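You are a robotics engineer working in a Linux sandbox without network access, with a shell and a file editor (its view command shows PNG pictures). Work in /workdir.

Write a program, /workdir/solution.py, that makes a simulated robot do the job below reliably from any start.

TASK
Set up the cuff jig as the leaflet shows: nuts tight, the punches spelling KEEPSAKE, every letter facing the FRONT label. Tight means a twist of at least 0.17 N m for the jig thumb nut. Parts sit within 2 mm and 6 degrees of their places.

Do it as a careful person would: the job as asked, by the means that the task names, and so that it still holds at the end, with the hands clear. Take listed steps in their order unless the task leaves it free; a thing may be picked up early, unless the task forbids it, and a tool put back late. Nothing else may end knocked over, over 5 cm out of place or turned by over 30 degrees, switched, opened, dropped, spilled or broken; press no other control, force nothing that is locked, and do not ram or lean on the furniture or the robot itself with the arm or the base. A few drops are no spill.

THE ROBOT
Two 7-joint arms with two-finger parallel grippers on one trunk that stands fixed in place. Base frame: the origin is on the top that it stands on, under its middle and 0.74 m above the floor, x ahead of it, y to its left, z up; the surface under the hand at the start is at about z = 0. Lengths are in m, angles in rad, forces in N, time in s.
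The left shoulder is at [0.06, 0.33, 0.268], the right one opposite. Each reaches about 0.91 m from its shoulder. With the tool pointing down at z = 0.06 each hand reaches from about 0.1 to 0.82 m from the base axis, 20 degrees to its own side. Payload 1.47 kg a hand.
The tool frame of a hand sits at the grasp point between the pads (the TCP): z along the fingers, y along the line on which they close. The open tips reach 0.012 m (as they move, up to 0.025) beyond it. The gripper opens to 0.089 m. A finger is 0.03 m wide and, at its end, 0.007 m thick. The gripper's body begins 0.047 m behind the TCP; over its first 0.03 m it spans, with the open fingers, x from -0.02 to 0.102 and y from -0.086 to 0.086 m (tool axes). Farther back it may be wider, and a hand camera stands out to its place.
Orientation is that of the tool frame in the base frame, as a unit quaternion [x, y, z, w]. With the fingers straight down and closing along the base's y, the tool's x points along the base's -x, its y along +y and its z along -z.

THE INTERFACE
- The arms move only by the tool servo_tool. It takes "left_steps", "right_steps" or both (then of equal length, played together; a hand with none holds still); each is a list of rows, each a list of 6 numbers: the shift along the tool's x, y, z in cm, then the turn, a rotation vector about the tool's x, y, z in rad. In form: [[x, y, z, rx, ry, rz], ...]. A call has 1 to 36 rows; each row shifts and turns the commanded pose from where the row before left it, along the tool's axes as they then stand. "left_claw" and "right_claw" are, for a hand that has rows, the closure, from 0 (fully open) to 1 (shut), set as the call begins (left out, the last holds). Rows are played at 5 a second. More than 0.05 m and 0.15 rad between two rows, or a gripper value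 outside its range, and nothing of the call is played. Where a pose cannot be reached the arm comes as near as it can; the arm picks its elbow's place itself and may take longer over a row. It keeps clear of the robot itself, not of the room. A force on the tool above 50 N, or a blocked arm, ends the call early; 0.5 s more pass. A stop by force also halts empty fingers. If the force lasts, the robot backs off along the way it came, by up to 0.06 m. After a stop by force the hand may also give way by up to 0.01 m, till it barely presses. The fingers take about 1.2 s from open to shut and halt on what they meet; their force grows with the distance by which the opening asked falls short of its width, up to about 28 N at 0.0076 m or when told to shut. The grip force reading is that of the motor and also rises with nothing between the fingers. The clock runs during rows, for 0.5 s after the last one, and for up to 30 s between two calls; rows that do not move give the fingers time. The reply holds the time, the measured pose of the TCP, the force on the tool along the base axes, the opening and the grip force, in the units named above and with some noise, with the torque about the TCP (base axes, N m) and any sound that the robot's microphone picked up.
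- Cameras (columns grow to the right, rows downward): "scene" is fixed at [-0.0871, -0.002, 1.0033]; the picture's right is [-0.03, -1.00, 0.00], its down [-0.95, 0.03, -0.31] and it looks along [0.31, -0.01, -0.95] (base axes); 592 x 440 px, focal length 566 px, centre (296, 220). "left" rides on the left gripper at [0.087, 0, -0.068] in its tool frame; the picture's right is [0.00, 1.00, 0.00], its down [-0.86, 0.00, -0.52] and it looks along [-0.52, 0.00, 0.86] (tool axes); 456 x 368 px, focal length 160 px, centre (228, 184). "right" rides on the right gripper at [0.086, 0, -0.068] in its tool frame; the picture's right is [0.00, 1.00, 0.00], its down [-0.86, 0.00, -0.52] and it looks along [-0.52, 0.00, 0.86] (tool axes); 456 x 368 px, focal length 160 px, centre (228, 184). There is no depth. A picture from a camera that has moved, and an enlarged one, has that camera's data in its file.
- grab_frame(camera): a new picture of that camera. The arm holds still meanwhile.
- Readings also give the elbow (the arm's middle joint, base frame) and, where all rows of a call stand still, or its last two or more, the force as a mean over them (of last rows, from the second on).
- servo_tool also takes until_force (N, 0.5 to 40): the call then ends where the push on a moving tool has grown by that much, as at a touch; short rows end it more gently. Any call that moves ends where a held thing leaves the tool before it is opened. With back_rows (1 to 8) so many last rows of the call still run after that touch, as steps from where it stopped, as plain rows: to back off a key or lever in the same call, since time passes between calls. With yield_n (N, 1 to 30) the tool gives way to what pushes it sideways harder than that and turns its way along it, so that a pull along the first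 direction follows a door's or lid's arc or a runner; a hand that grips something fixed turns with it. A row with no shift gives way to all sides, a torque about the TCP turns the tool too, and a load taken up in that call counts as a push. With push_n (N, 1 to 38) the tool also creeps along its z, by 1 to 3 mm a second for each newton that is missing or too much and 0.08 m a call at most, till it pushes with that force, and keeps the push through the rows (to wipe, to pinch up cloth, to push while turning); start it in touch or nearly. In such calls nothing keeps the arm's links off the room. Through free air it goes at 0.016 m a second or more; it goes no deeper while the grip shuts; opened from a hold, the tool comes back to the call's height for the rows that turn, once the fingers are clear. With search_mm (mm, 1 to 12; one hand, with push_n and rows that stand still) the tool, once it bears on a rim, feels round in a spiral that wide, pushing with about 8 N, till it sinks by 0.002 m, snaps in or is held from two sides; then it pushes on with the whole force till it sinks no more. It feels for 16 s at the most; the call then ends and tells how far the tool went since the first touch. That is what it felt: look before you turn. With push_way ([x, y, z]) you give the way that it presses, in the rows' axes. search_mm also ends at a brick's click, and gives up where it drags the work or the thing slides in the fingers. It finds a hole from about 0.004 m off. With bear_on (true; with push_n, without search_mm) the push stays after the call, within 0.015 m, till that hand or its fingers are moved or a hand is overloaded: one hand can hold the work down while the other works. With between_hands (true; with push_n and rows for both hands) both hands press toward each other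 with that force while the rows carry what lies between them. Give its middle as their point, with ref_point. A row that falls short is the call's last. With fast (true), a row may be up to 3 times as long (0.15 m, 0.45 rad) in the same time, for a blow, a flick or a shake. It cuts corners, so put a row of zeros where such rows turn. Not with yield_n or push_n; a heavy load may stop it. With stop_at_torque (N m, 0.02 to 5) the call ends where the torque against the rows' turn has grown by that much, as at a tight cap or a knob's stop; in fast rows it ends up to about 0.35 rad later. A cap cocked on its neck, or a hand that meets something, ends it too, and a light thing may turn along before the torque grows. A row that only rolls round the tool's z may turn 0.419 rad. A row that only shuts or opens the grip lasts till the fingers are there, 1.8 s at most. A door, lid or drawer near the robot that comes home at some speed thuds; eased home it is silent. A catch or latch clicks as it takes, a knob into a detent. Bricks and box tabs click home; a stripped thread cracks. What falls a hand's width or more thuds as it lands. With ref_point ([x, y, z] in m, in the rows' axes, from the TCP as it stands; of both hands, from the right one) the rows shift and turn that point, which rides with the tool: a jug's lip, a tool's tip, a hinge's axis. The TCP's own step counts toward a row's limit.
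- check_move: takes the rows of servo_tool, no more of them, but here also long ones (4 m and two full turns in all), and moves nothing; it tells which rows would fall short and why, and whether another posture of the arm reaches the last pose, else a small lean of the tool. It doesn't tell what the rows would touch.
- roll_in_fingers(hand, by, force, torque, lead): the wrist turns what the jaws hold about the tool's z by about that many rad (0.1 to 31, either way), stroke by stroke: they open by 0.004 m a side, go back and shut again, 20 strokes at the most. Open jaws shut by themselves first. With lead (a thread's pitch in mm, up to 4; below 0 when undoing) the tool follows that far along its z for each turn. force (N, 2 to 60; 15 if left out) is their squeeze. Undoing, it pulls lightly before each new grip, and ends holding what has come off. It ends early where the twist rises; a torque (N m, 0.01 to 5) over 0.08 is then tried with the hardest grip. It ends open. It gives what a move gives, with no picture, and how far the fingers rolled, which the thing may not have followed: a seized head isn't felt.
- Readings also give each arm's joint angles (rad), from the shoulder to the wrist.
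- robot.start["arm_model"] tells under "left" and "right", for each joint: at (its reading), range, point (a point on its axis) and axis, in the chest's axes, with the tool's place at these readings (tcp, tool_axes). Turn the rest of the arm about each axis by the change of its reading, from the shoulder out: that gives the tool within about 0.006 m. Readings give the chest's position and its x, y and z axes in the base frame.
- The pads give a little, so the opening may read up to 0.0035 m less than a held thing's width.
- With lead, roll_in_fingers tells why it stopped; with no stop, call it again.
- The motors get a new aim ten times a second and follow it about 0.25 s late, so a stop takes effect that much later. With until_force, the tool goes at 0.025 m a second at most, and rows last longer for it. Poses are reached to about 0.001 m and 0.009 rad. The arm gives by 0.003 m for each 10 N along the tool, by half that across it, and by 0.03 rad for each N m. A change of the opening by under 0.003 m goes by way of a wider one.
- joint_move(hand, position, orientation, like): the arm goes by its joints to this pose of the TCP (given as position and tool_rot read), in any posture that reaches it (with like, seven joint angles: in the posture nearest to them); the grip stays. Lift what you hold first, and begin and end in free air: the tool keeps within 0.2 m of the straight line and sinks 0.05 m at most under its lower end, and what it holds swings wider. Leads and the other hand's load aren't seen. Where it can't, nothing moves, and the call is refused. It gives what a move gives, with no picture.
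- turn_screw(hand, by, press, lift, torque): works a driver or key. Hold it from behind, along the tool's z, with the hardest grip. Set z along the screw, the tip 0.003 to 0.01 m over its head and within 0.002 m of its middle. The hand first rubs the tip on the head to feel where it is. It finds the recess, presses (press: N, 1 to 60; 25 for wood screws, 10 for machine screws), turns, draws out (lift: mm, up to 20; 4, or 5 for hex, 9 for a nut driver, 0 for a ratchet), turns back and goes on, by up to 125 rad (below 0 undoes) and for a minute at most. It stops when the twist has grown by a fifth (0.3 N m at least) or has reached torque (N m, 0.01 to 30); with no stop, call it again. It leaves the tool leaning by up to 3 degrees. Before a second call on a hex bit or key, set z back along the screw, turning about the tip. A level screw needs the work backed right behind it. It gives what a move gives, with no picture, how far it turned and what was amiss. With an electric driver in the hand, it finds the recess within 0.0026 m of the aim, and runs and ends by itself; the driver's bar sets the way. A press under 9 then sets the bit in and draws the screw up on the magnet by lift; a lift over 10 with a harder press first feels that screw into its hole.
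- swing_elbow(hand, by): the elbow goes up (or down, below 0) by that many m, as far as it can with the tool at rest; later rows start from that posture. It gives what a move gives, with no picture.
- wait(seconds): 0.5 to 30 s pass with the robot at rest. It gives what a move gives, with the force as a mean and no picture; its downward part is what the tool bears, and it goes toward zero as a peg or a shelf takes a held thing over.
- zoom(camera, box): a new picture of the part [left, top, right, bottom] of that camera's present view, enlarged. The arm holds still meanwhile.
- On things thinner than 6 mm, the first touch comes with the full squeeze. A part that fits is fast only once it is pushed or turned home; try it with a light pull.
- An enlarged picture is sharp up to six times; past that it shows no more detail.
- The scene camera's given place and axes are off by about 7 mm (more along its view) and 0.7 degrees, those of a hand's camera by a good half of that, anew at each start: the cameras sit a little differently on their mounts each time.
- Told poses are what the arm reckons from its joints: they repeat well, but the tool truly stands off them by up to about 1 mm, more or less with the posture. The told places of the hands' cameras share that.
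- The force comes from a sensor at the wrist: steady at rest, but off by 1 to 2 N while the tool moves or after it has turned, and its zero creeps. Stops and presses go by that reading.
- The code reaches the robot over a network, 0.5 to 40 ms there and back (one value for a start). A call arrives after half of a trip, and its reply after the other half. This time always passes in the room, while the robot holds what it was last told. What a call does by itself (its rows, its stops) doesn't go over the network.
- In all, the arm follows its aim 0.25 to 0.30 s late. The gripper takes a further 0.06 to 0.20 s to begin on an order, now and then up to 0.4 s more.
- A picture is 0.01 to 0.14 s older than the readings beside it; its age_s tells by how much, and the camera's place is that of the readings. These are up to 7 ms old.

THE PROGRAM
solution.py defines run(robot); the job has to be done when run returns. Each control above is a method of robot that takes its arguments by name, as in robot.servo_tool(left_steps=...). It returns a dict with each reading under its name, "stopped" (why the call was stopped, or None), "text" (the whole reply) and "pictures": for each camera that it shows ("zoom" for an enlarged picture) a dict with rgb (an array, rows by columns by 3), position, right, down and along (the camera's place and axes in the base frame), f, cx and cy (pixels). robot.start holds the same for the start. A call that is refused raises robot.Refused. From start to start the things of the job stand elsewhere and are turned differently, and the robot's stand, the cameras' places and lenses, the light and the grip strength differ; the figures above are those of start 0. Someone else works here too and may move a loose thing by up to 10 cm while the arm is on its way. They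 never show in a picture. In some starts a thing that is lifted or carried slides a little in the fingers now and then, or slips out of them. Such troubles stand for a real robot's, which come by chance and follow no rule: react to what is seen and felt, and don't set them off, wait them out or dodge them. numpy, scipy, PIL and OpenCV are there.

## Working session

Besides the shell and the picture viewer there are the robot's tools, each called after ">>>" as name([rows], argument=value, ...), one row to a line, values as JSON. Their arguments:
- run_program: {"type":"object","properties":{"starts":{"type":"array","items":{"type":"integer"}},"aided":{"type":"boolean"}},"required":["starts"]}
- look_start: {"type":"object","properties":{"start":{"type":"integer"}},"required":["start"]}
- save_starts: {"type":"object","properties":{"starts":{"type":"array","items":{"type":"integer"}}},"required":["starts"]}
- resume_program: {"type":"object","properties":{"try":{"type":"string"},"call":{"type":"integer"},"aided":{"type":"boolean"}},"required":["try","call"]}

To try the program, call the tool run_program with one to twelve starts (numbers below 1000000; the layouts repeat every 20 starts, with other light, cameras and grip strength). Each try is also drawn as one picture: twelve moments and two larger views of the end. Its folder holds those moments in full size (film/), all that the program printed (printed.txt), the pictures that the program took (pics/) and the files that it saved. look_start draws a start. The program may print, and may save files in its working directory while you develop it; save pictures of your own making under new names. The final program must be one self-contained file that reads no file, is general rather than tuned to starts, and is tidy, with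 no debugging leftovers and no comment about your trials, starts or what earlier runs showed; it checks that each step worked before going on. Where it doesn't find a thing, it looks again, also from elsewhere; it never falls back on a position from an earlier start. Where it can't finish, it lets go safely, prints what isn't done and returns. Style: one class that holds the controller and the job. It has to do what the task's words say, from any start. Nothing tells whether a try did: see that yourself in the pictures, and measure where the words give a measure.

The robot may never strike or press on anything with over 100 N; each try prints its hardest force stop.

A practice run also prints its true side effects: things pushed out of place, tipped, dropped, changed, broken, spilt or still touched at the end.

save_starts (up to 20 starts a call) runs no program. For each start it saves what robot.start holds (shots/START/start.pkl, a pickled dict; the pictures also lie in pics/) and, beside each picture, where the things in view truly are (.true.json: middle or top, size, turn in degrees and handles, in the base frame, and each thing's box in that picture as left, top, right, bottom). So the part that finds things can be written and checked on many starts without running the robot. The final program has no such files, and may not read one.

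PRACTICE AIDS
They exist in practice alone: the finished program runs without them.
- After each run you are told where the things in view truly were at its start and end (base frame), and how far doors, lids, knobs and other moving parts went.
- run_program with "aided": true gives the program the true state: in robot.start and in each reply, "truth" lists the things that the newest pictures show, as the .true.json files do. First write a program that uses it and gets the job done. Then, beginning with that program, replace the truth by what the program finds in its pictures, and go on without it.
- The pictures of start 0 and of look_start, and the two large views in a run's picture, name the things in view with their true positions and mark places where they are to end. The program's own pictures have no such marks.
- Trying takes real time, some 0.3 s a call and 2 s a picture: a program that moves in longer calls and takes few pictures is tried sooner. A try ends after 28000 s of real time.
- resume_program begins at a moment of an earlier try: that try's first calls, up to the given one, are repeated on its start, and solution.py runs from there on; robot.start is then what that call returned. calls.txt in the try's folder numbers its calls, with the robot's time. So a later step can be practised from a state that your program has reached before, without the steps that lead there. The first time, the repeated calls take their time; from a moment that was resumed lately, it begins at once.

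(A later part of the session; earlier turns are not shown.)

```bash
    # ------------------------------------------------------------ what is known of the table

    def scene(self, *without):
        """(shape, pose) of the things whose places are known."""
        return [(thing.shape, thing.pose) for thing in [self.jig, self.rack, *self.parts]
                if thing.pose is not None and not any(thing is other for other in without)]

    def relief(self, margin, without=None):
        """Height map of the table, the robot's columns and the known things, widened by a margin."""
        heights = self.ground.copy()
        columns = [shoulder + circle(0, 65, 50)[:, :3] for shoulder in self.shoulders.values()]
        points = np.vstack(columns + [placed(pose, shape.points) for shape, pose in self.scene(without)])
        np.maximum.at(heights, map_cell(points), points[:, 2])
        heights = cv2.morphologyEx(heights, cv2.MORPH_CLOSE, np.ones((5, 5)))
        return cv2.dilate(heights, np.ones((2 * margin + 1,) * 2))

    def assembly(self, thing):
        """A thing and the parts mounted on it."""
        return [thing] + [part for part in self.parts if part.mounted and thing is self.jig]

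    def shift(self, thing, pose):
        for part in self.assembly(thing)[1:]:
            part.pose = pose @ inv(thing.pose) @ part.pose
        thing.pose = pose

    # ------------------------------------------------------------ looking

    @staticmethod
    def tool_behind(picture):
        axes = Rotation.from_matrix(np.c_[picture["right"], picture["down"], picture["along"]])
        return frame(1000 * np.array(picture["position"]), axes.as_rotvec(degrees=True)) @ inv(MOUNT)

    def photograph(self, points, margin=12):
        """An enlarged picture, from where the hand is, of the points and a margin round them."""
        mount, full = self.mounts.get(self.hand, MOUNT), self.robot.start["pictures"][self.hand]
        size = np.array(full["rgb"].shape[1::-1])
        view = Record(camera=self.tool @ mount, f=full["f"], centre=size / 2)
        pixels = project(view, points[:, None] + margin * square(0, 1, 1, 0)).reshape(-1, 2).clip(0, size)
        half = size / 2 * np.clip((np.ptp(pixels, axis=0) / size).max(), 1 / 5, 1)
        middle = ((pixels.min(0) + pixels.max(0)) / 2).clip(half, size - half)
        box = np.rint(np.r_[middle - half, middle + half]).astype(int).tolist()
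        picture = self.robot.zoom(camera=self.hand, box=box)["pictures"]["zoom"]
        tool = frame(self.offsets[self.hand]) @ self.tool_behind(picture)
        return make_shot(picture, tool, mount, self.opening, self.grey)

    def close_ups(self, shape, poses):
        """Pictures that show a shape at all of the poses: one for each half if it is long."""
        corners = corners_of(shape.bounds)
        halves = [corners.clip([0, -99, -99]), corners.clip(None, [0, 99, 99])] if corners.max() > 50 else [corners]
        return [self.photograph(placed(np.array(poses), half).reshape(-1, 3)) for half in halves]

    def views(self, centre, yaws=None, height=135, pitch=0):
        """Turn the camera round a point; yields at each view that the arm reaches."""
        out = (centre - self.shoulders[self.hand]) * [1, 1, 0]
        position = centre + UP * height + unit(out) * (np.clip(norm(out), 225, 680) - norm(out))
        for yaw in self.bearing(centre) - np.array([300, 180, 60]) if yaws is None else yaws:
            if self.travel(downward(position, yaw, pitch)):
                yield

    def orbit(self, centre, radius):
        ring = np.vstack([centre + circle(0, radius, 0)[:, :3], centre + UP * 40, centre - UP * 40])
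        return [self.photograph(ring, 0) for _ in self.views(centre)]

    def overviews(self):
        """Pairs of wide pictures of the table, from one place after another."""
        for x, y in ((340, -110), (360, -300), (360, 120)):
            centre = np.array([x, y, self.floor])
            yaws = self.bearing(centre) - np.array([40, 220])
            yield [self.photograph(centre + square(0, 230, 420, 0)) for _ in self.views(centre, yaws, 335, 20)]

    def calibrate(self):
        """Measure how the camera sits on the hand, from views of the jig and the open fingers."""
        pose, shots, guesses = self.jig.pose, [], []
        members = [(thing.shape, inv(pose) @ thing.pose) for thing in self.assembly(self.jig)]
        for _ in self.views(pose[:3, 3] + UP * 25, turn_of(pose)[2] + np.arange(4) * 90):
            fingers = placed(self.tool, finger_shape(self.opening).points)
            shot = self.photograph(np.vstack([placed(pose, corners_of(JIG.bounds)), fingers]), 4)
            found, scores = climb(JIG, np.array([pose] * 16), [shot], np.array([6, 6, 5, 0, 0, 1.5]), tries=60)
            guess, quality = fit(members, found[scores.argmax()], [shot], (9, 9, 9, 0.7, 0.7, 3))
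            if quality > 0.42:
                shots.append(shot)
                guesses.append(guess)
        if len(shots) < 3:
            return False
        self.mounts[self.hand], pose = fit_mount(shots, guesses, members)
        self.shift(self.jig, levelled(pose, (0, 1)))
        return True

    def find_front(self):
        """Turn the jig's frame so that the lettered label is on its -y side."""
        print_strength = {0: 0.045, 180: 0.045}
        for yaw in print_strength:
            face = self.jig.pose @ yawed(yaw) @ frame([0, -30, 9], [90, 0, 0])
            facing = np.degrees(np.arctan2(face[1, 2], face[0, 2]))
            for _ in self.views(self.jig.pose[:3, 3], facing + np.array([180, 155, 205])):
                shade = np.log(patch(self.photograph(placed(face, square(0, 20, 5, 0))), face, 18, 3).mean(0) + 12)
                print_strength[yaw] = (shade - cv2.GaussianBlur(shade[None], (0, 0), 10)[0]).std()
                break
        if max(print_strength.values()) < 1.5 * min(print_strength.values()):
            raise RuntimeError("the FRONT label was not found")
        self.jig.pose = self.jig.pose @ yawed(max(print_strength, key=print_strength.get))

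    def map_table(self, shots):
        """Note the board, the bare parts of its mat, and the leaflet that rises behind it."""
        x, y = np.indices(MAP_SIZE // 2) * 2 + MAP_CORNER[:, None, None]
        grid, ring = np.dstack([x, y, 0 * x + self.floor]), placed(self.jig.pose, loop(square(0, 125, 50, 0))[:, :3])
        votes = np.zeros(x.shape)
        for shot in shots:
            tone = shot.log - np.median(shot.log[cell(shot, project(shot, ring))], 0)
            plain = np.ptp(tone, axis=2) < 0.2
            where = cell(shot, project(shot, grid))
            votes += np.where(plain & (abs(tone[..., 1]) < 0.45), 1, -1.5)[where] * shot.clear[where]
            paper = (np.ptp(tone, axis=2) < 0.25) & (tone[..., 1] > 0.1)
            for ends in on_level(shot, segments(shot, "wood"), 0):
                away = unit(np.cross(UP, ends[1] - ends[0]))
                behind = away @ (ends[0] - self.jig.pose[:3, 3])
                away, foot = away * np.sign(behind), np.linspace(*ends, 400)
                beyond = cell(shot, project(shot, foot + 8 * away))
                if norm(ends[1] - ends[0]) > 100 and abs(behind) > 150 and away[0] > 0.7 and paper[beyond].mean() > 0.6:
                    slope = (foot + np.multiply.outer(np.arange(0, 190), away + 1.45 * UP)[:, None]).reshape(-1, 3)
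                    np.maximum.at(self.ground, map_cell(slope), slope[:, 2])
        bare = cv2.morphologyEx(np.uint8(votes > 0), cv2.MORPH_OPEN, np.ones((5, 5))).repeat(2, 0).repeat(2, 1)
        labels = cv2.connectedComponents(bare)[1]
        mat = np.uint8(labels == 1 + np.bincount(labels[map_cell(ring)], minlength=2)[1:].argmax())
        if mat.any():
            self.room = cv2.distanceTransform(mat, cv2.DIST_L2, 3)
            board = cv2.fillConvexPoly(0 * mat, cv2.convexHull(cv2.findNonZero(mat)), 1)
            self.ground = np.maximum(self.ground, np.float32(self.floor) * cv2.dilate(board, np.ones((11, 11))))

    def vacant(self, thing):
        """A test of poses for a thing: its core is above the table and inside no other thing."""
        size = np.ptp(thing.shape.bounds, axis=1)
        core = np.outer(np.linspace(-0.35, 0.35, 7), np.diag(size)[size.argmax()]) + thing.shape.bounds.mean(1)

        def test(poses):
            points = placed(poses, core)
            free = points[..., 2].min(1) > -3
            for shape, pose in self.scene(*self.assembly(thing)):
                if not (thing.shape is PUNCH and (shape is RACK or shape is BAR)):
                    solid = shape.boxes if len(shape.boxes) else [shape.bounds]
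                    free &= (distance_to(solid, placed(inv(pose), points)) < -1).sum(1) < 2
            return free
        return test

    def recognise(self, thing, guesses, shots):
        """The pose of a thing, from rough guesses and pictures from several sides, or None."""
        shape, others = thing.shape, self.scene(*self.assembly(thing))
        members, leeway = [(shape, np.eye(4))], (9,) * 6
        if thing.seat is None:
            members += [(part.shape, inv(thing.pose) @ part.pose) for part in self.assembly(thing)[1:]]
            guesses = [levelled(guess, (0, 1), 30) for guess in guesses]
            before = self.jig.pose if thing.pose is None else thing.pose
            guesses = [raised(guess, self.floor - guess[2, 3]) @ yawed(180 * (guess[:3, 0] @ before[:3, 0] < 0))
                       for guess in guesses]
            leeway = (9, 9, 1, 0.02, 0.02, 9)
        fits = [fit(members, guess, shots, leeway, scene=others) for guess in guesses]
        fits = sorted(fits, key=lambda result: -result[1])[:3 if shape is PUNCH else 1]
        if thing.seat is not None:
            fits += [fit(members, pose @ mistake, shots, scene=others) for pose, _ in fits for mistake in shape.mistakes]
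        for pose, quality in sorted(fits, key=lambda result: -result[1]):
            if quality < 0.45 or not self.vacant(thing)(pose[None])[0]:
                continue
            if shape is PUNCH:
                match, letter, pose = read_punch(pose, shots, others)
                if match > 0.68 and letter == thing.letter:
                    return pose
            elif shape is NUT:
                return levelled(pose @ yawed(np.degrees(np.arctan2(pose[2, 1], pose[2, 0]))), (0, 2))
            elif shape is not BLANK:
                return levelled(pose, (1, 2), 2)
            elif max(coppery(pose, shot) for shot in shots) > 0.3:
                return levelled(pose @ frame(turn=[180 * (pose[2, 2] < 0), 0, 0]), (1,))
        return None

    def inspect(self, thing, centre):
        """Look for a thing round a point, from several sides; returns its pose or None."""
        shape = thing.shape
        shots = self.orbit(centre, np.ptp(shape.bounds) / 2 + (45 if shape is PUNCH or shape is NUT else 20))
        if len(shots) < 2:
            return None
        guesses = list(detect(shape, shots, self.floor, self.vacant(thing), 5)[0])
        if guesses and shape is BAR:
            slots = placed(guesses[0], square(0, 18, 5, 0))
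            shots += [self.photograph(slots) for _ in self.views(guesses[0][:3, 3], height=70, pitch=15)]
        pose = self.recognise(thing, guesses + [thing.pose] * (thing.pose is not None), shots)
        if guesses and shape is PUNCH and pose is None:
            for end in placed(guesses[0], np.outer(SIDES, UP * 35)):
                x, y, _ = guesses[0][:3, 3] - end
                shots += [self.photograph(end[None], 20) for _ in self.views(end, [np.degrees(np.arctan2(y, x))], 60)]
            pose = self.recognise(thing, guesses, shots)
        return pose

    def places_to_look(self, thing, shots):
        """Where a thing was last known, what wide pictures suggest, and then the table bit by bit."""
        if thing.pose is not None:
            yield thing.pose[:3, 3]
        for wide in chain([shots], islice(self.overviews(), 2)):
            poses, scores = detect(thing.shape, wide, self.floor, self.vacant(thing), 40) if wide else ([], [])
            if len(poses):
                yield from poses[distinct(poses, scores, 3, 60, 360), :3, 3]
        grid = np.array(list(product((150, 270, 390, 510), range(-540, 380, 130), [self.floor + 15])))
        last = (self.jig if thing.pose is None else thing).pose
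        yield from grid[np.argsort(norm(grid - last[:3, 3], axis=1))[:14]]

    def locate(self, thing, shots=()):
        """Find a thing wherever it is now."""
        for centre in self.places_to_look(thing, shots):
            pose = self.inspect(thing, centre)
            if pose is not None and norm((pose[:3, 3] - centre)[:2]) > 40:
                self.shift(thing, pose)
                pose = self.inspect(thing, pose[:3, 3])
            if pose is not None:
                return self.shift(thing, pose)
        raise RuntimeError(f"the {thing.name} was not found")

    def track(self, thing, shots, load=()):
        """A thing's pose in pictures from one place, or None if it is not where it was."""
        group = self.assembly(thing)
        members = [(member.shape, inv(thing.pose) @ member.pose) for member in group]
        lean = 2 if thing.shape is PUNCH else 0.05
        pose, quality = fit(members, thing.pose, shots, (1, 1, 0.2, lean, lean, 2), scene=[*self.scene(*group), *load])
        return pose if quality > 0.42 and apart(pose, thing.pose)[0] < 4 else None

    def read_rack(self):
        """Find the punches that stand in the rack and share them out by their letters."""
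        waiting = [punch for punch in self.punches if not punch.mounted]
        for punch in waiting:
            punch.pose = None
        stands = self.rack.pose @ RACK_STANDS
        tops = placed(stands, np.outer(SIDES, UP * 35)).reshape(-1, 3)
        shots = [self.photograph(tops) for _ in self.views(tops.mean(0))]
        for stand in sorted(stands, key=lambda stand: apart(stand, self.jig.pose)[0]):
            poses, scores = climb(PUNCH, np.array([stand] * 8), shots, np.array([2, 2, 0.3, 4, 4, 3]))
            pose, quality = fit([(PUNCH, np.eye(4))], poses[scores.argmax()], shots, scene=self.scene(), reach=1)
            match, letter, pose = read_punch(pose, shots, self.scene())
            takers = [punch for punch in waiting if punch.letter == letter and punch.pose is None]
            if quality > 0.45 and match > 0.68 and takers:
                takers[0].pose = pose

    def survey(self):
        """Find the jig, calibrate the camera on it, and find everything else."""
        for shots in self.overviews():
            for pose in detect(JIG, shots[:1], self.floor, count=2)[0] if shots else []:
                self.jig.pose = raised(levelled(pose, (0, 1), 30), self.floor - pose[2, 3])
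                if self.calibrate():
                    break
            if self.mounts:
                break
        else:
            raise RuntimeError("the jig was not found")
        self.floor = self.jig.pose[2, 3]
        ring = placed(self.jig.pose, loop(square(0, 125, 50, 0))[:, :3])
        mat = np.median(shots[0].rgb[cell(shots[0], project(shots[0], ring))], 0)
        self.grey = mat / mat.mean()
        self.find_front()
        shots = next(self.overviews())
        self.map_table(shots)
        self.locate(self.rack, shots)
        self.read_rack()
        for part in (self.bar, *self.nuts, self.blank):
            self.locate(part, shots)

    # ------------------------------------------------------------ planning

    def destinations(self, part):
        """(base, poses in its frame) that a part may be taken to: its seat, else places to regrasp it."""
        yield self.jig, part.seat @ part.shape.alike
        heights = self.relief(3, part)
        if part.shape is PUNCH:
            mouths = (self.rack.pose @ RACK_STANDS)[:, :3, 3]
            empty = RACK_STANDS[heights[map_cell(mouths)] < self.floor + 26]
            yield self.rack, (empty[:, None] @ yawed([0, 90, 180, 270])).reshape(-1, 4, 4)
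        room = np.minimum(self.room, cv2.distanceTransform(np.uint8(heights < self.floor + 1.5), cv2.DIST_L2, 3))
        spots = frame(np.pad(np.argwhere(room[::8, ::8] > 25) * 8 + MAP_CORNER, ((0, 0), (0, 1))))
        spots = spots[distinct(spots, room[map_cell(spots[:, :3, 3])], 4, 70, 360)]
        for stances in part.shape.stances:
            foot = placed(stances[0], part.shape.points)[:, 2].min()
            poses = spots[:, None, None] @ yawed(np.arange(0, 360, 45))[:, None] @ raised(stances, self.floor - foot)
            poses = poses.reshape(-1, 4, 4)
            yield None, poses[room[map_cell(placed(poses, part.shape.points[::7]))].min(1) > 8]

    def grasp_judge(self, part):
        """A function that prices the risk of a tool pose at the part: infinite if it is not possible."""
        tight, easy, wide = (self.relief(margin, part) for margin in (1, 3, 7))
        fingers, body = hand_skin(part.shape.widths.max())

        def price(tool):
            way = np.array([backed(tool, distance) for distance in (0, 12, 30)])
            if headroom(tight, way, fingers) < -1.2 or headroom(wide, way, body) < 3:
                return np.inf
            spare = self.posture(tool)[1]
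            if spare < 0.05:
                return np.inf
            failures = sum(np.all(np.less(apart(tool, pose), (12, 20))) for pose in self.blocked_poses)
            return (headroom(easy, way, fingers) < 0) + 8 * max(0, 0.2 - spare) + 4 * failures
        return price

    def plan(self, part):
        """The cheapest way to move a part on: a grasp, its width, and a destination."""
        shape, price = part.shape, self.grasp_judge(part)
        corners = np.vstack([corners_of(box) for box in hand_boxes(shape.widths.max())])
        lowest = min(self.floor, placed(part.pose, shape.points)[:, 2].min()) - 1.2

        def leaning(tools):
            tilt = np.degrees(np.arccos(-tools[..., 2, 2].clip(-1, 1)))
            bottom = (tools[..., 2, :3] @ corners.T).min(-1) + tools[..., 2, 3]
            return np.where((tilt < 92) & (bottom > lowest) & (abs(tools[..., 2, 1]) < 0.72), (tilt / 25) ** 2, np.inf)

        picks = part.pose @ shape.grasps
        first_cost = shape.costs + leaning(picks)
        usable = np.flatnonzero(np.isfinite(first_cost))
        pick_price = cache(lambda index: price(picks[index]))
        for base, places in self.destinations(part):
            goals = base.pose @ places if base else places
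            costs = first_cost[usable] + leaning(goals[:, None] @ shape.grasps[usable])
            best, least = None, 30.0
            for goal, index in zip(*np.unravel_index(np.argsort(costs, axis=None), costs.shape)):
                cost, index = costs[goal, index], usable[index]
                if cost >= least:
                    break
                cost += pick_price(index)
                tool = goals[goal] @ shape.grasps[index]
                cost += price(tool) if cost < least else 0
                if cost < least:
                    view = placed(raised(goals[goal], shape.entry + 4), corners_of(shape.bounds))
                    cost += 3 * screened(view, (raised(tool, shape.entry) @ MOUNT)[:3, 3], self.scene(part)).mean()
                if cost < least:
                    best, least = Record(grasp=shape.grasps[index], width=shape.widths[index], base=base, place=places[goal]), cost
            if best:
                return best
        raise RuntimeError(f"the {part.name} lies where the hand can't take it")

    # ------------------------------------------------------------ handling

    def holds(self, plan):
        return abs(self.opening - plan.width + 1) < 3.5

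    def let_go(self, plan):
        self.grip(plan.width + 2 * FINGER_GAP)
        self.servo([backed(self.tool, 35)], pace=15)

    def pick(self, part, plan):
        """Grip a part, after a last look at it from close by; True if it is in the fingers."""
        tool = part.pose @ plan.grasp
        above = backed(tool, 32)
        if not (self.travel(above) and self.servo([above], plan.width + 2 * FINGER_GAP, pace=20)):
            self.blocked_poses.append(tool)
            return False
        self.grip(plan.width + 2 * FINGER_GAP)
        pose = self.track(part, self.close_ups(part.shape, [part.pose]))
        if pose is None:
            return False
        part.pose, tool = pose, pose @ plan.grasp
        self.settle(backed(tool, 24), 1.0)
        self.servo([tool], pace=4, until_force=5)
        if apart(self.tool, tool)[0] < 4:
            self.grip(0)
            if self.holds(plan):
                return True
        self.blocked_poses.append(tool)
        self.let_go(plan)
        return False

    def carry(self, part, plan):
        """Lift a gripped part and bring it over its destination; True if it is still held."""
        in_hole = part.shape is PUNCH and part.pose[2, 2] > 0.96
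        self.servo([frame(22 * part.pose[:3, 2] if in_hole else 8 * UP) @ self.tool], pace=10)
        if self.holds(plan):
            goal = (plan.base.pose @ plan.place if plan.base else plan.place) @ plan.grasp
            points = np.vstack([*hand_skin(plan.width), placed(inv(plan.grasp), part.shape.points)])
            self.servo(self.route(goal, points, 10, part)[::3], pace=25)
        return self.holds(plan)

    def sight(self, part, plan):
        """See how the part sits in the fingers and where its destination is; returns the tool's goal."""
        shape, expected = part.shape, self.tool @ inv(plan.grasp)
        goal = plan.base.pose @ plan.place if plan.base else plan.place
        shots = self.close_ups(shape, [expected, raised(goal, shape.entry / 2)])
        tool = shots[0].tool
        expected, axes, members = tool @ inv(plan.grasp), tool[:3, :3], [(shape, np.eye(4))]
        leeway = (1, 0.1, 1, 0.1, 1.5, 0.2)
        pose, quality = fit(members, expected, shots, leeway, axes, reach=1)
        slid, scores = climb(shape, np.array([expected] * 24), shots, np.array([6, 0, 6, 0, 8, 0]), axes)
        for guess in slid[distinct(slid, scores, 4, 1.5, 3)]:
            other, better = fit(members, guess, shots, leeway, axes, reach=1)
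            if better > quality + 0.04:
                pose, quality = other, better
        if quality < 0.35:
            return None
        plan.grasp = inv(pose) @ tool
        if plan.base:
            base = self.track(plan.base, shots, [(shape, pose)])
            if base is None:
                return None
            goal = base @ plan.place
        return goal @ plan.grasp

    def lower(self, goal, shape):
        """Feel the way down to a goal; returns how far above it the tool was stopped."""
        gap = self.tool[2, 3] - goal[2, 3]
        for _ in range(4):
            self.servo([raised(self.tool, -gap - 2)], pace=1 + shape.entry / 15, until_force=4)
            before, gap = gap, self.tool[2, 3] - goal[2, 3]
            if gap < shape.short or gap > min(shape.entry - 2, before - 2):
                break
        return gap

    def put(self, part, plan):
        """Set a carried part down at its destination; True if it went all the way."""
        shape, price = part.shape, self.grasp_judge(part)
        for _ in range(8):
            goal = self.sight(part, plan) if self.holds(plan) else None
            if goal is None:
                return False
            hover = raised(goal, shape.entry + 4 if plan.base else 6)
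            far = apart(self.tool, hover)[0] > 3
            self.settle(hover, 1.0 if far or shape is PUNCH else 0.4)
            if not far:
                if self.lower(goal, shape) < shape.short:
                    return True
                self.servo([hover], pace=10)
        return False

    def seated(self, part):
        """Whether the part's last seen pose is its seat on the jig."""
        off = inv(self.jig.pose @ part.seat) @ part.pose
        if part.shape is NUT:
            return norm(off[:2, 3]) < 1.8 and -8 < off[2, 3] < 3 and off[2, 2] > 0.99
        return (norm(off[:3, 3]) < 1.9 and apart(off, part.shape.alike)[1].min() < 5
                and abs(off[2, 0]) * part.shape.bounds[0, 1] < 1.1)

    def mount(self, part):
        """Bring a part to its seat, by as many moves as it takes, looking after each one."""
        for _ in range(12):
            if part.pose is None:
                self.locate(part)
            if self.seated(part):
                part.mounted = True
                return
            plan, seen = self.plan(part), None
            if self.pick(part, plan):
                down = self.carry(part, plan) and self.put(part, plan)
                part.pose = self.tool @ inv(plan.grasp)
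                self.let_go(plan)
                if down and part.shape is PUNCH:
                    seen = self.track(part, self.close_ups(PUNCH, [part.pose]))
            if seen is None:
                self.grip(89)
                self.locate(part)
            else:
                part.pose = seen
        raise RuntimeError(f"the {part.name} did not go into its seat")

    def wrench(self, nut, jig):
        """Tool pose on the axis of a nut's stud, with the pads round the nut's rim."""
        stud = (jig @ nut.seat)[:3, 3]
        return downward([*stud[:2], nut.pose[2, 3] - 3 + fingertip(24)], self.bearing(stud) - 180)

    def tighten(self, nut):
        """Run a nut down and tighten it, with an arm that has room to turn there."""
        if self.posture(self.wrench(nut, self.jig.pose))[1] < 0.22:
            self.use("left" if self.hand == "right" else "right")
            if self.hand not in self.mounts and not self.calibrate():
                raise RuntimeError(f"the {self.hand} camera does not see the jig")
        for _ in range(3):
            above = raised(self.wrench(nut, self.jig.pose), 25)
            if self.travel(above) and self.servo([above], 36, pace=20):
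                self.grip(36)
                jig = self.track(self.jig, [self.photograph(nut.pose[None, :3, 3], 50)])
                if jig is not None:
                    nut.tight = self.screw(self.wrench(nut, jig))
                    self.grip(36)
                    self.servo([raised(self.tool, 35)], pace=15)
            self.grip(89)
            nut.mounted = False
            self.locate(nut)
            self.locate(self.jig)
            nut.mounted = self.seated(nut)
            nut.tight = nut.tight and nut.mounted and nut.pose[2, 3] < self.bar.pose[2, 3] + 18.2
            if nut.tight or not nut.mounted:
                return
        raise RuntimeError(f"the {nut.name} did not come tight")

    def screw(self, tool):
        """Roll the nut under the tool until the twist is reached; True if it was."""
        self.settle(raised(tool, 14))
        self.servo([tool], pace=3, until_force=5)
        for _ in range(5):
            if abs(self.tool[2, 3] - tool[2, 3] + 3) > 6 or norm((self.tool - tool)[:2, 3]) > 3:
                break
            self.state = self.robot.roll_in_fingers(hand=self.hand, by=31, lead=1.0, torque=TWIST)
            if "torque" in (self.state["stopped"] or ""):
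                return True
        return False

    # ------------------------------------------------------------ the job

    def run(self):
        try:
            self.use("right")
            self.survey()
            for part in (self.blank, self.bar, *self.nuts):
                self.mount(part)
            for nut in self.nuts:
                self.tighten(nut)
            if self.hand != "right":
                self.use("right")
                self.locate(self.jig)
            for part in self.punches:
                self.mount(part)
        except RuntimeError as trouble:
            print("Not done:", trouble)
        self.withdraw()


def run(robot):
    CuffJigJob(robot).run()
E
python3 - <<'E'
s=open('/workdir/src/a_geo.py').read()
s=s.replace('from itertools import combinations, product','from functools import cache\nfrom itertools import chain, combinations, islice, product')
s=s.replace('RACK_HOLES = list(product((-51, -17, 17, 51), (-30, 30)))','RACK_STANDS = frame(list(product((-51, -17, 17, 51), (-30, 30), [39])))')
s=s.replace('WORD = "KEEPSAKE"\n','WORD = "KEEPSAKE"\nTWIST = 0.25  # N m, safely over the 0.17 N m that counts as tight\n')
open('/workdir/src/a_geo.py','w').write(s)
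s=open('/workdir/src/b_vis.py').read()
s=s.replace('''def rate(''','''def coppery(pose, shot):
    """The share of a blank at this pose that shows copper's own colour rather than glare."""
    red, green, blue = shot.log[cell(shot, project(shot, placed(pose, line([-75, 0, 1], [75, 0, 1])[:, :3])))].T
    return np.mean((red - green - (green - blue) / 2 > 0.07) & (green - blue > 0.1))


def rate(''')
open('/workdir/src/b_vis.py','w').write(s)
s=open('/workdir/src/d_job.py').read()
s=s.replace('chain = [self.chest]','links = [self.chest]').replace('chain.append(chain[-1] @ link)','links.append(links[-1] @ link)').replace('chain = np.array(chain[1:])','links = np.array(links[1:])').replace('return chain[-1] @ end, np.einsum("ijk,ik->ij", chain[:, :3, :3], axes), placed(chain, points[:, None])[:, 0]','return links[-1] @ end, np.einsum("ijk,ik->ij", links[:, :3, :3], axes), placed(links, points[:, None])[:, 0]')
open('/workdir/src/d_job.py','w').write(s)
E
cat > src/z_dev.py <<'E'


# ================= development harness =================
import pickle, time, traceback, zlib
np.set_printoptions(precision=1, suppress=True, linewidth=200)
LOG = None
def six(T): return np.r_[T[:3, 3], turn_of(T)]
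def ypr(T):
    return np.r_[T[:3, 3], Rotation.from_matrix((T @ frame(turn=[0, 180, 0]))[:3, :3]).as_euler('ZYX', degrees=True)]
def log(*a):
    print(*a, file=LOG, flush=True)
class Recorder:
    def __init__(s, robot):
        s.r, s.start, s.Refused, s.n, s.truth = robot, robot.start, robot.Refused, 0, []
        s.f = open('rec.pkl', 'wb'); pickle.dump(robot.start, s.f)
    def __getattr__(s, name):
        def call(**kw):
            s.n += 1
            try: out = getattr(s.r, name)(**kw)
            except s.Refused as e:
                pickle.dump((name, kw, str(e)), s.f); log('   ', s.n, name, 'REFUSED', e, np.round(kw.get('position', 0), 3).tolist()); raise
            pickle.dump((name, kw, out), s.f); s.f.flush()
            if name != 'zoom':
                h = kw.get('hand') or [k for k in kw if k.endswith('_steps')][0][:-6]
                T = frame(1000 * np.array(out[h + '_position']), Rotation.from_quat(out[h + '_tool_rot']).as_rotvec(degrees=True))
                extra = {k: v for k, v in out.items() if k[:4] not in ('left', 'righ', 'ches', 'text', 'trut', 'pict', 'stop', 't')}
                log('     .', s.n, name[:5], h[0], 't', out['t'], ypr(T), 'w', round(1000 * out[h + '_gripper_width'], 1), 'F', out[h + '_force'], *(['T', out[h + '_torque'], 'q', out[h + '_joint angles']] if name[:4] == 'roll' or out['stopped'] else []), out['stopped'] or '', extra or '')
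            else: s.truth = out.get('truth') or []; log('     .', s.n, 'zoom')
            return out
        return call
NAMES = dict(steel='cuff jig', copper='copper cuff blank', blue='blue guide bar', brass='jig thumb nut', dark='cuff punch', wood='')
def err(job, shape, pose):
    c = [t for t in job.robot.truth if t['name'] == NAMES[shape.colour]]
    if not c or pose is None: return ''
    t = min(c, key=lambda t: norm(np.array(t['centre']) * 1000 - pose[:3, 3]))
    return 'ERR %s tilt %s/%.1f' % (pose[:3, 3] - np.array(t['centre']) * 1000 + UP * 33.5 * (shape is JIG), t['tilt'], np.degrees(np.arccos(min(1, pose[2, 2]))))
_fit = fit
QS = []
def fit(*a, **k):
    out = _fit(*a, **k); QS.append(round(float(out[1]), 2)); return out
def show(v):
    if isinstance(v, np.ndarray): return six(v) if v.shape == (4, 4) else v if v.size < 8 else '..'
    if isinstance(v, Record): return v.name if hasattr(v, 'name') else ('grasp', six(v.grasp), v.base and v.base.name, six(v.place)) if hasattr(v, 'grasp') else '.'
    if isinstance(v, (list, tuple)): return '[%d]' % len(v)
    return v
def hook(name):
    f = getattr(CuffJigJob, name)
    def g(self, *a, **k):
        big = name in ('mount', 'tighten', 'survey', 'locate', 'review')
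        if name in ('mount', 'tighten', 'review'): pickle.dump(snapshot(self), open('snap_%d.pkl' % self.robot.n, 'wb'))
        if big: log('>>', name, *[show(v) for v in a[:1]], 'call', self.robot.n)
        del QS[:]; t = time.process_time()
        old = a[1].grasp if name == 'sight' else None
        out = f(self, *a, **k)
        more = ''
        if name in ('recognise', 'track'): more = err(self, a[0].shape, out)
        if name == 'sight': more = 'slid %s %s' % (six(inv(old) @ a[1].grasp @ inv(old)) * 0 + np.r_[inv(a[1].grasp)[:3, 3] - inv(old)[:3, 3], turn_of(inv(a[1].grasp) @ old)], err(self, a[0].shape, self.tool @ inv(a[1].grasp)))
        if name == 'calibrate' and out: more = '%s %s' % (self.mounts[self.hand][:3, 3] - MOUNT[:3, 3], err(self, JIG, self.jig.pose))
        if name == 'read_rack': more = [(p.letter, err(self, PUNCH, p.pose) or (p.pose is not None)) for p in self.punches]
        if name == 'seated': more = six(inv(self.jig.pose @ a[0].seat) @ a[0].pose)
        if name == 'settle': more = np.r_[self.tool[:3, 3] - a[0][:3, 3], turn_of(self.tool @ inv(a[0]))]
        if not big: log('  ', name, *[show(v) for v in a[:1] if name != 'settle'], '->', show(out), QS[:14] or '', more, 'cpu %.1f' % (time.process_time() - t))
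        del QS[:]
        return out
    setattr(CuffJigJob, name, g)
def snapshot(job):
    return dict(hand=job.hand, mounts=job.mounts, grey=job.grey, floor=job.floor, offsets=job.offsets,
                maps=zlib.compress(pickle.dumps((np.uint16(job.ground.round()), np.uint8(job.room > 0)))),
                things=[(t.pose, t.mounted, t.tight) for t in [job.jig, job.rack, *job.parts]])
def restore(job, s):
    job.hand, job.mounts, job.grey, job.floor, job.offsets = s['hand'], s['mounts'], s['grey'], s['floor'], s['offsets']
    g, r = pickle.loads(zlib.decompress(s['maps'])); job.ground = np.float32(g); job.room = cv2.distanceTransform(r, cv2.DIST_L2, 3)
    for t, v in zip([job.jig, job.rack, *job.parts], s['things']): t.pose, t.mounted, t.tight = v
for _n in 'mount tighten survey locate review recognise track sight calibrate read_rack seated settle plan pick carry put lower screw find_front set_aside'.split():
    if hasattr(CuffJigJob, _n): hook(_n)
def scenario(job):
    job.run()
def run(robot):
    global LOG
    LOG = open('log.txt', 'w')
    job = CuffJigJob(Recorder(robot))
    try: scenario(job)
    except Exception: log(traceback.format_exc()); print(traceback.format_exc()[-600:])
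    log('END', job.state['t'], [(p.name, p.mounted) for p in job.parts if not p.mounted], [n.tight for n in job.nuts])
E
cat > build.sh <<'E'
#!/bin/sh
# build.sh final | dev [scenario file]
cd /workdir
cat src/a_geo.py src/b_vis.py src/c_plan.py src/d_job.py > solution.py
[ "$1" = dev ] && cat src/z_dev.py $2 >> solution.py
python3 -c "import time;t=time.time();import solution;print('import ok',round(time.time()-t,1))"
E
chmod +x build.sh; cat > src/s_survey.py <<'E'
def scenario(job):
    job.use('right'); job.survey()
    for part in (job.blank, job.bar, *job.nuts): job.mount(part)
E
./build.sh dev src/s_survey.py; df -h /workdir | tail -1; du -sh runs
```

```text
import ok 1.2
/dev/vda        252G  1.7G   80G   3% /
283M	runs
```

>>> run_program(starts=[0,1,10], aided=true)

```text
start 0: the program ran to its end; ended at 182 s after 92 calls; force stops 0; side effects: none; picture: runs/008_start0/film.png
truly, at the start (base frame, m): copper cuff blank middle [0.335, -0.12, 0.021], turned -90.0 degrees; blue guide bar middle [0.315, -0.356, 0.018], turned -71.0 degrees; cuff punch middle [0.26, 0.113, 0.047], turned -90.0 degrees; cuff punch middle [0.2, 0.147, 0.047], turned -90.0 degrees; cuff punch middle [0.26, 0.045, 0.047], turned -90.0 degrees; cuff punch middle [0.2, 0.079, 0.047], turned -90.0 degrees; cuff punch middle [0.26, 0.147, 0.047], turned -90.0 degrees; cuff punch middle [0.2, 0.113, 0.047], turned -90.0 degrees; cuff punch middle [0.2, 0.045, 0.047], turned -90.0 degrees; cuff punch middle [0.26, 0.079, 0.047], turned -90.0 degrees; jig thumb nut middle [0.235, -0.29, 0.015], turned -90.0 degrees; jig thumb nut middle [0.235, -0.355, 0.015], turned -90.0 degrees; cuff jig leaflet middle [0.542, -0.069, 0.133], turned -89.0 degrees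; grey work board middle [0.275, -0.12, 0.015], turned -90.0 degrees; cuff jig middle [0.2, -0.12, 0.042], turned -90.0 degrees
truly, at the end (base frame, m): copper cuff blank middle [0.254, -0.116, 0.009], turned -91.0 degrees; blue guide bar middle [0.315, -0.356, 0.018], turned -71.0 degrees; cuff punch middle [0.26, 0.113, 0.047], turned -90.0 degrees; cuff punch middle [0.2, 0.147, 0.047], turned -90.0 degrees; cuff punch middle [0.26, 0.045, 0.047], turned -90.0 degrees; cuff punch middle [0.2, 0.079, 0.047], turned -90.0 degrees; cuff punch middle [0.26, 0.147, 0.047], turned -90.0 degrees; cuff punch middle [0.2, 0.113, 0.047], turned -90.0 degrees; cuff punch middle [0.2, 0.045, 0.047], turned -90.0 degrees; cuff punch middle [0.26, 0.079, 0.047], turned -90.0 degrees; jig thumb nut middle [0.235, -0.29, 0.015], turned -90.0 degrees; jig thumb nut middle [0.235, -0.355, 0.015], turned -90.0 degrees; cuff jig middle [0.2, -0.12, 0.042], turned -90.0 degrees; grey work board middle [0.275, -0.12, 0.015], turned -90.0 degrees; cuff jig leaflet middle [0.542, -0.069, 0.133], turned -89.0 degrees
^^^^
  File "solution.py", line 1428, in scenario
    for part in (job.blank, job.bar, *job.nuts): job.mount(part)
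                                                 ~~~~~~~~~^^^^^^
  File "solution.py", line 1395, in g
    out = f(self, *a, **k)
  File "solution.py", line 1264, in mount
    plan, seen = self.plan(part), None
                 ~~~~~~~~~^^^^^^
  File "solution.py", line 1395, in g
    out = f(self, *a, **k)
  File "solution.py", line 1155, in plan
    raise RuntimeError(f"the {part.name} lies where the hand can't take it")
RuntimeError: the blank lies where the hand can't take it

start 1: the program ran to its end; ended at 780 s after 503 calls; force stops 0; side effects: none; picture: runs/008_start1/film.png
truly, at the start (base frame, m): copper cuff blank middle [0.335, -0.07, 0.021], turned -90.0 degrees; blue guide bar middle [0.39, -0.25, 0.026], turned -90.0 degrees; cuff punch middle [0.26, 0.163, 0.047], turned -90.0 degrees; cuff punch middle [0.2, 0.197, 0.047], turned -90.0 degrees; cuff punch middle [0.26, 0.095, 0.047], turned -90.0 degrees; cuff punch middle [0.2, 0.129, 0.047], turned -90.0 degrees; cuff punch middle [0.26, 0.197, 0.047], turned -90.0 degrees; cuff punch middle [0.2, 0.163, 0.047], turned -90.0 degrees; cuff punch middle [0.2, 0.095, 0.047], turned -90.0 degrees; cuff punch middle [0.26, 0.129, 0.047], turned -90.0 degrees; jig thumb nut middle [0.235, -0.24, 0.015], turned -90.0 degrees; jig thumb nut middle [0.235, -0.305, 0.015], turned -90.0 degrees; cuff jig leaflet middle [0.539, -0.059, 0.133], turned -89.0 degrees; grey work board middle [0.275, -0.07, 0.015], turned -90.0 degrees; cuff jig middle [0.2, -0.07, 0.042], turned -90.0 degrees
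truly, at the end (base frame, m): copper cuff blank middle [0.2, -0.069, 0.036], turned 90.0 degrees; blue guide bar middle [0.2, -0.07, 0.059], turned -90.0 degrees; cuff punch middle [0.26, 0.163, 0.047], turned -90.0 degrees; cuff punch middle [0.2, 0.197, 0.047], turned -90.0 degrees; cuff punch middle [0.26, 0.095, 0.047], turned -90.0 degrees; cuff punch middle [0.2, 0.129, 0.047], turned -90.0 degrees; cuff punch middle [0.26, 0.197, 0.047], turned -90.0 degrees; cuff punch middle [0.2, 0.163, 0.047], turned -90.0 degrees; cuff punch middle [0.2, 0.095, 0.047], turned -90.0 degrees; cuff punch middle [0.26, 0.129, 0.047], turned -90.0 degrees; jig thumb nut middle [0.235, -0.24, 0.015], turned -90.0 degrees; jig thumb nut middle [0.235, -0.305, 0.015], turned -90.0 degrees; cuff jig middle [0.2, -0.07, 0.042], turned -90.0 degrees; grey work board middle [0.275, -0.07, 0.015], turned -90.0 degrees; cuff jig leaflet middle [0.548, -0.059, 0.133], turned -92.0 degrees
Traceback (most recent call last):
  File "solution.py", line 1423, in run
    try: scenario(job)
         ~~~~~~~~^^^^^
  File "solution.py", line 1428, in scenario
    for part in (job.blank, job.bar, *job.nuts): job.mount(part)
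                                                 ~~~~~~~~~^^^^^^
  File "solution.py", line 1395, in g
    out = f(self, *a, **k)
  File "solution.py", line 1276, in mount
    raise RuntimeError(f"the {part.name} did not go into its seat")
RuntimeError: the guide bar did not go into its seat

start 10: the program ran to its end; ended at 727 s after 455 calls; force stops 0; side effects: none; picture: runs/008_start10/film.png
truly, at the start (base frame, m): copper cuff blank middle [0.335, -0.12, 0.021], turned -90.0 degrees; blue guide bar middle [0.359, -0.37, 0.023], turned 79.0 degrees; cuff punch middle [0.26, 0.113, 0.047], turned -90.0 degrees; cuff punch middle [0.2, 0.147, 0.047], turned -90.0 degrees; cuff punch middle [0.26, 0.045, 0.047], turned -90.0 degrees; cuff punch middle [0.2, 0.079, 0.047], turned -90.0 degrees; cuff punch middle [0.26, 0.147, 0.047], turned -90.0 degrees; cuff punch middle [0.2, 0.113, 0.047], turned -90.0 degrees; cuff punch middle [0.2, 0.045, 0.047], turned -90.0 degrees; cuff punch middle [0.26, 0.079, 0.047], turned -90.0 degrees; jig thumb nut middle [0.235, -0.29, 0.015], turned -90.0 degrees; jig thumb nut middle [0.223, -0.368, 0.015], turned -51.0 degrees; cuff jig leaflet middle [0.548, -0.116, 0.133], turned -90.0 degrees; grey work board middle [0.275, -0.12, 0.015], turned -90.0 degrees; cuff jig middle [0.2, -0.12, 0.042], turned -90.0 degrees
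truly, at the end (base frame, m): copper cuff blank middle [0.2, -0.12, 0.036], turned 90.0 degrees; blue guide bar middle [0.2, -0.12, 0.052], turned -90.0 degrees; cuff punch middle [0.26, 0.113, 0.047], turned -90.0 degrees; cuff punch middle [0.2, 0.147, 0.047], turned -90.0 degrees; cuff punch middle [0.26, 0.045, 0.047], turned -90.0 degrees; cuff punch middle [0.2, 0.079, 0.047], turned -90.0 degrees; cuff punch middle [0.26, 0.147, 0.047], turned -90.0 degrees; cuff punch middle [0.2, 0.113, 0.047], turned -90.0 degrees; cuff punch middle [0.2, 0.045, 0.047], turned -90.0 degrees; cuff punch middle [0.26, 0.079, 0.047], turned -90.0 degrees; jig thumb nut middle [0.235, -0.29, 0.015], turned -90.0 degrees; jig thumb nut middle [0.223, -0.368, 0.015], turned -51.0 degrees; cuff jig middle [0.2, -0.12, 0.042], turned -90.0 degrees; grey work board middle [0.275, -0.12, 0.015], turned -90.0 degrees; cuff jig leaflet middle [0.548, -0.116, 0.133], turned -90.0 degrees
Traceback (most recent call last):
  File "solution.py", line 1423, in run
    try: scenario(job)
         ~~~~~~~~^^^^^
  File "solution.py", line 1428, in scenario
    for part in (job.blank, job.bar, *job.nuts): job.mount(part)
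                                                 ~~~~~~~~~^^^^^^
  File "solution.py", line 1395, in g
    out = f(self, *a, **k)
  File "solution.py", line 1276, in mount
    raise RuntimeError(f"the {part.name} did not go into its seat")
RuntimeError: the guide bar did not go into its seat
```

```bash
cd /workdir && ls && ls runs | tail -20 && wc -l src/* && cat build.sh
```

```text
base.py
build.sh
cal.pkl
dv.py
geo.py
kin.py
m2.py
m3.py
m_jig.py
mont.py
par.pkl
pics
pk.py
runs
shots
solution.py
src
start0
t_cal.py
t_det.py
t_fing.py
t_let.py
t_pun.py
t_shape.py
v
002_start0
003_start3
004_start1
005_start1
006_start10
006_start12
006_start17
006_start28
006_start3
006_start5
007_start15
007_start3
007_start5
008_start0
008_start1
008_start10
  218 src/a_geo.py
  377 src/b_vis.py
   83 src/c_plan.py
  663 src/d_job.py
    3 src/s_survey.py
   84 src/z_dev.py
 1428 total
#!/bin/sh
# build.sh final | dev [scenario file]
cd /workdir
cat src/a_geo.py src/b_vis.py src/c_plan.py src/d_job.py > solution.py
[ "$1" = dev ] && cat src/z_dev.py $2 >> solution.py
python3 -c "import time;t=time.time();import solution;print('import ok',round(time.time()-t,1))"
```

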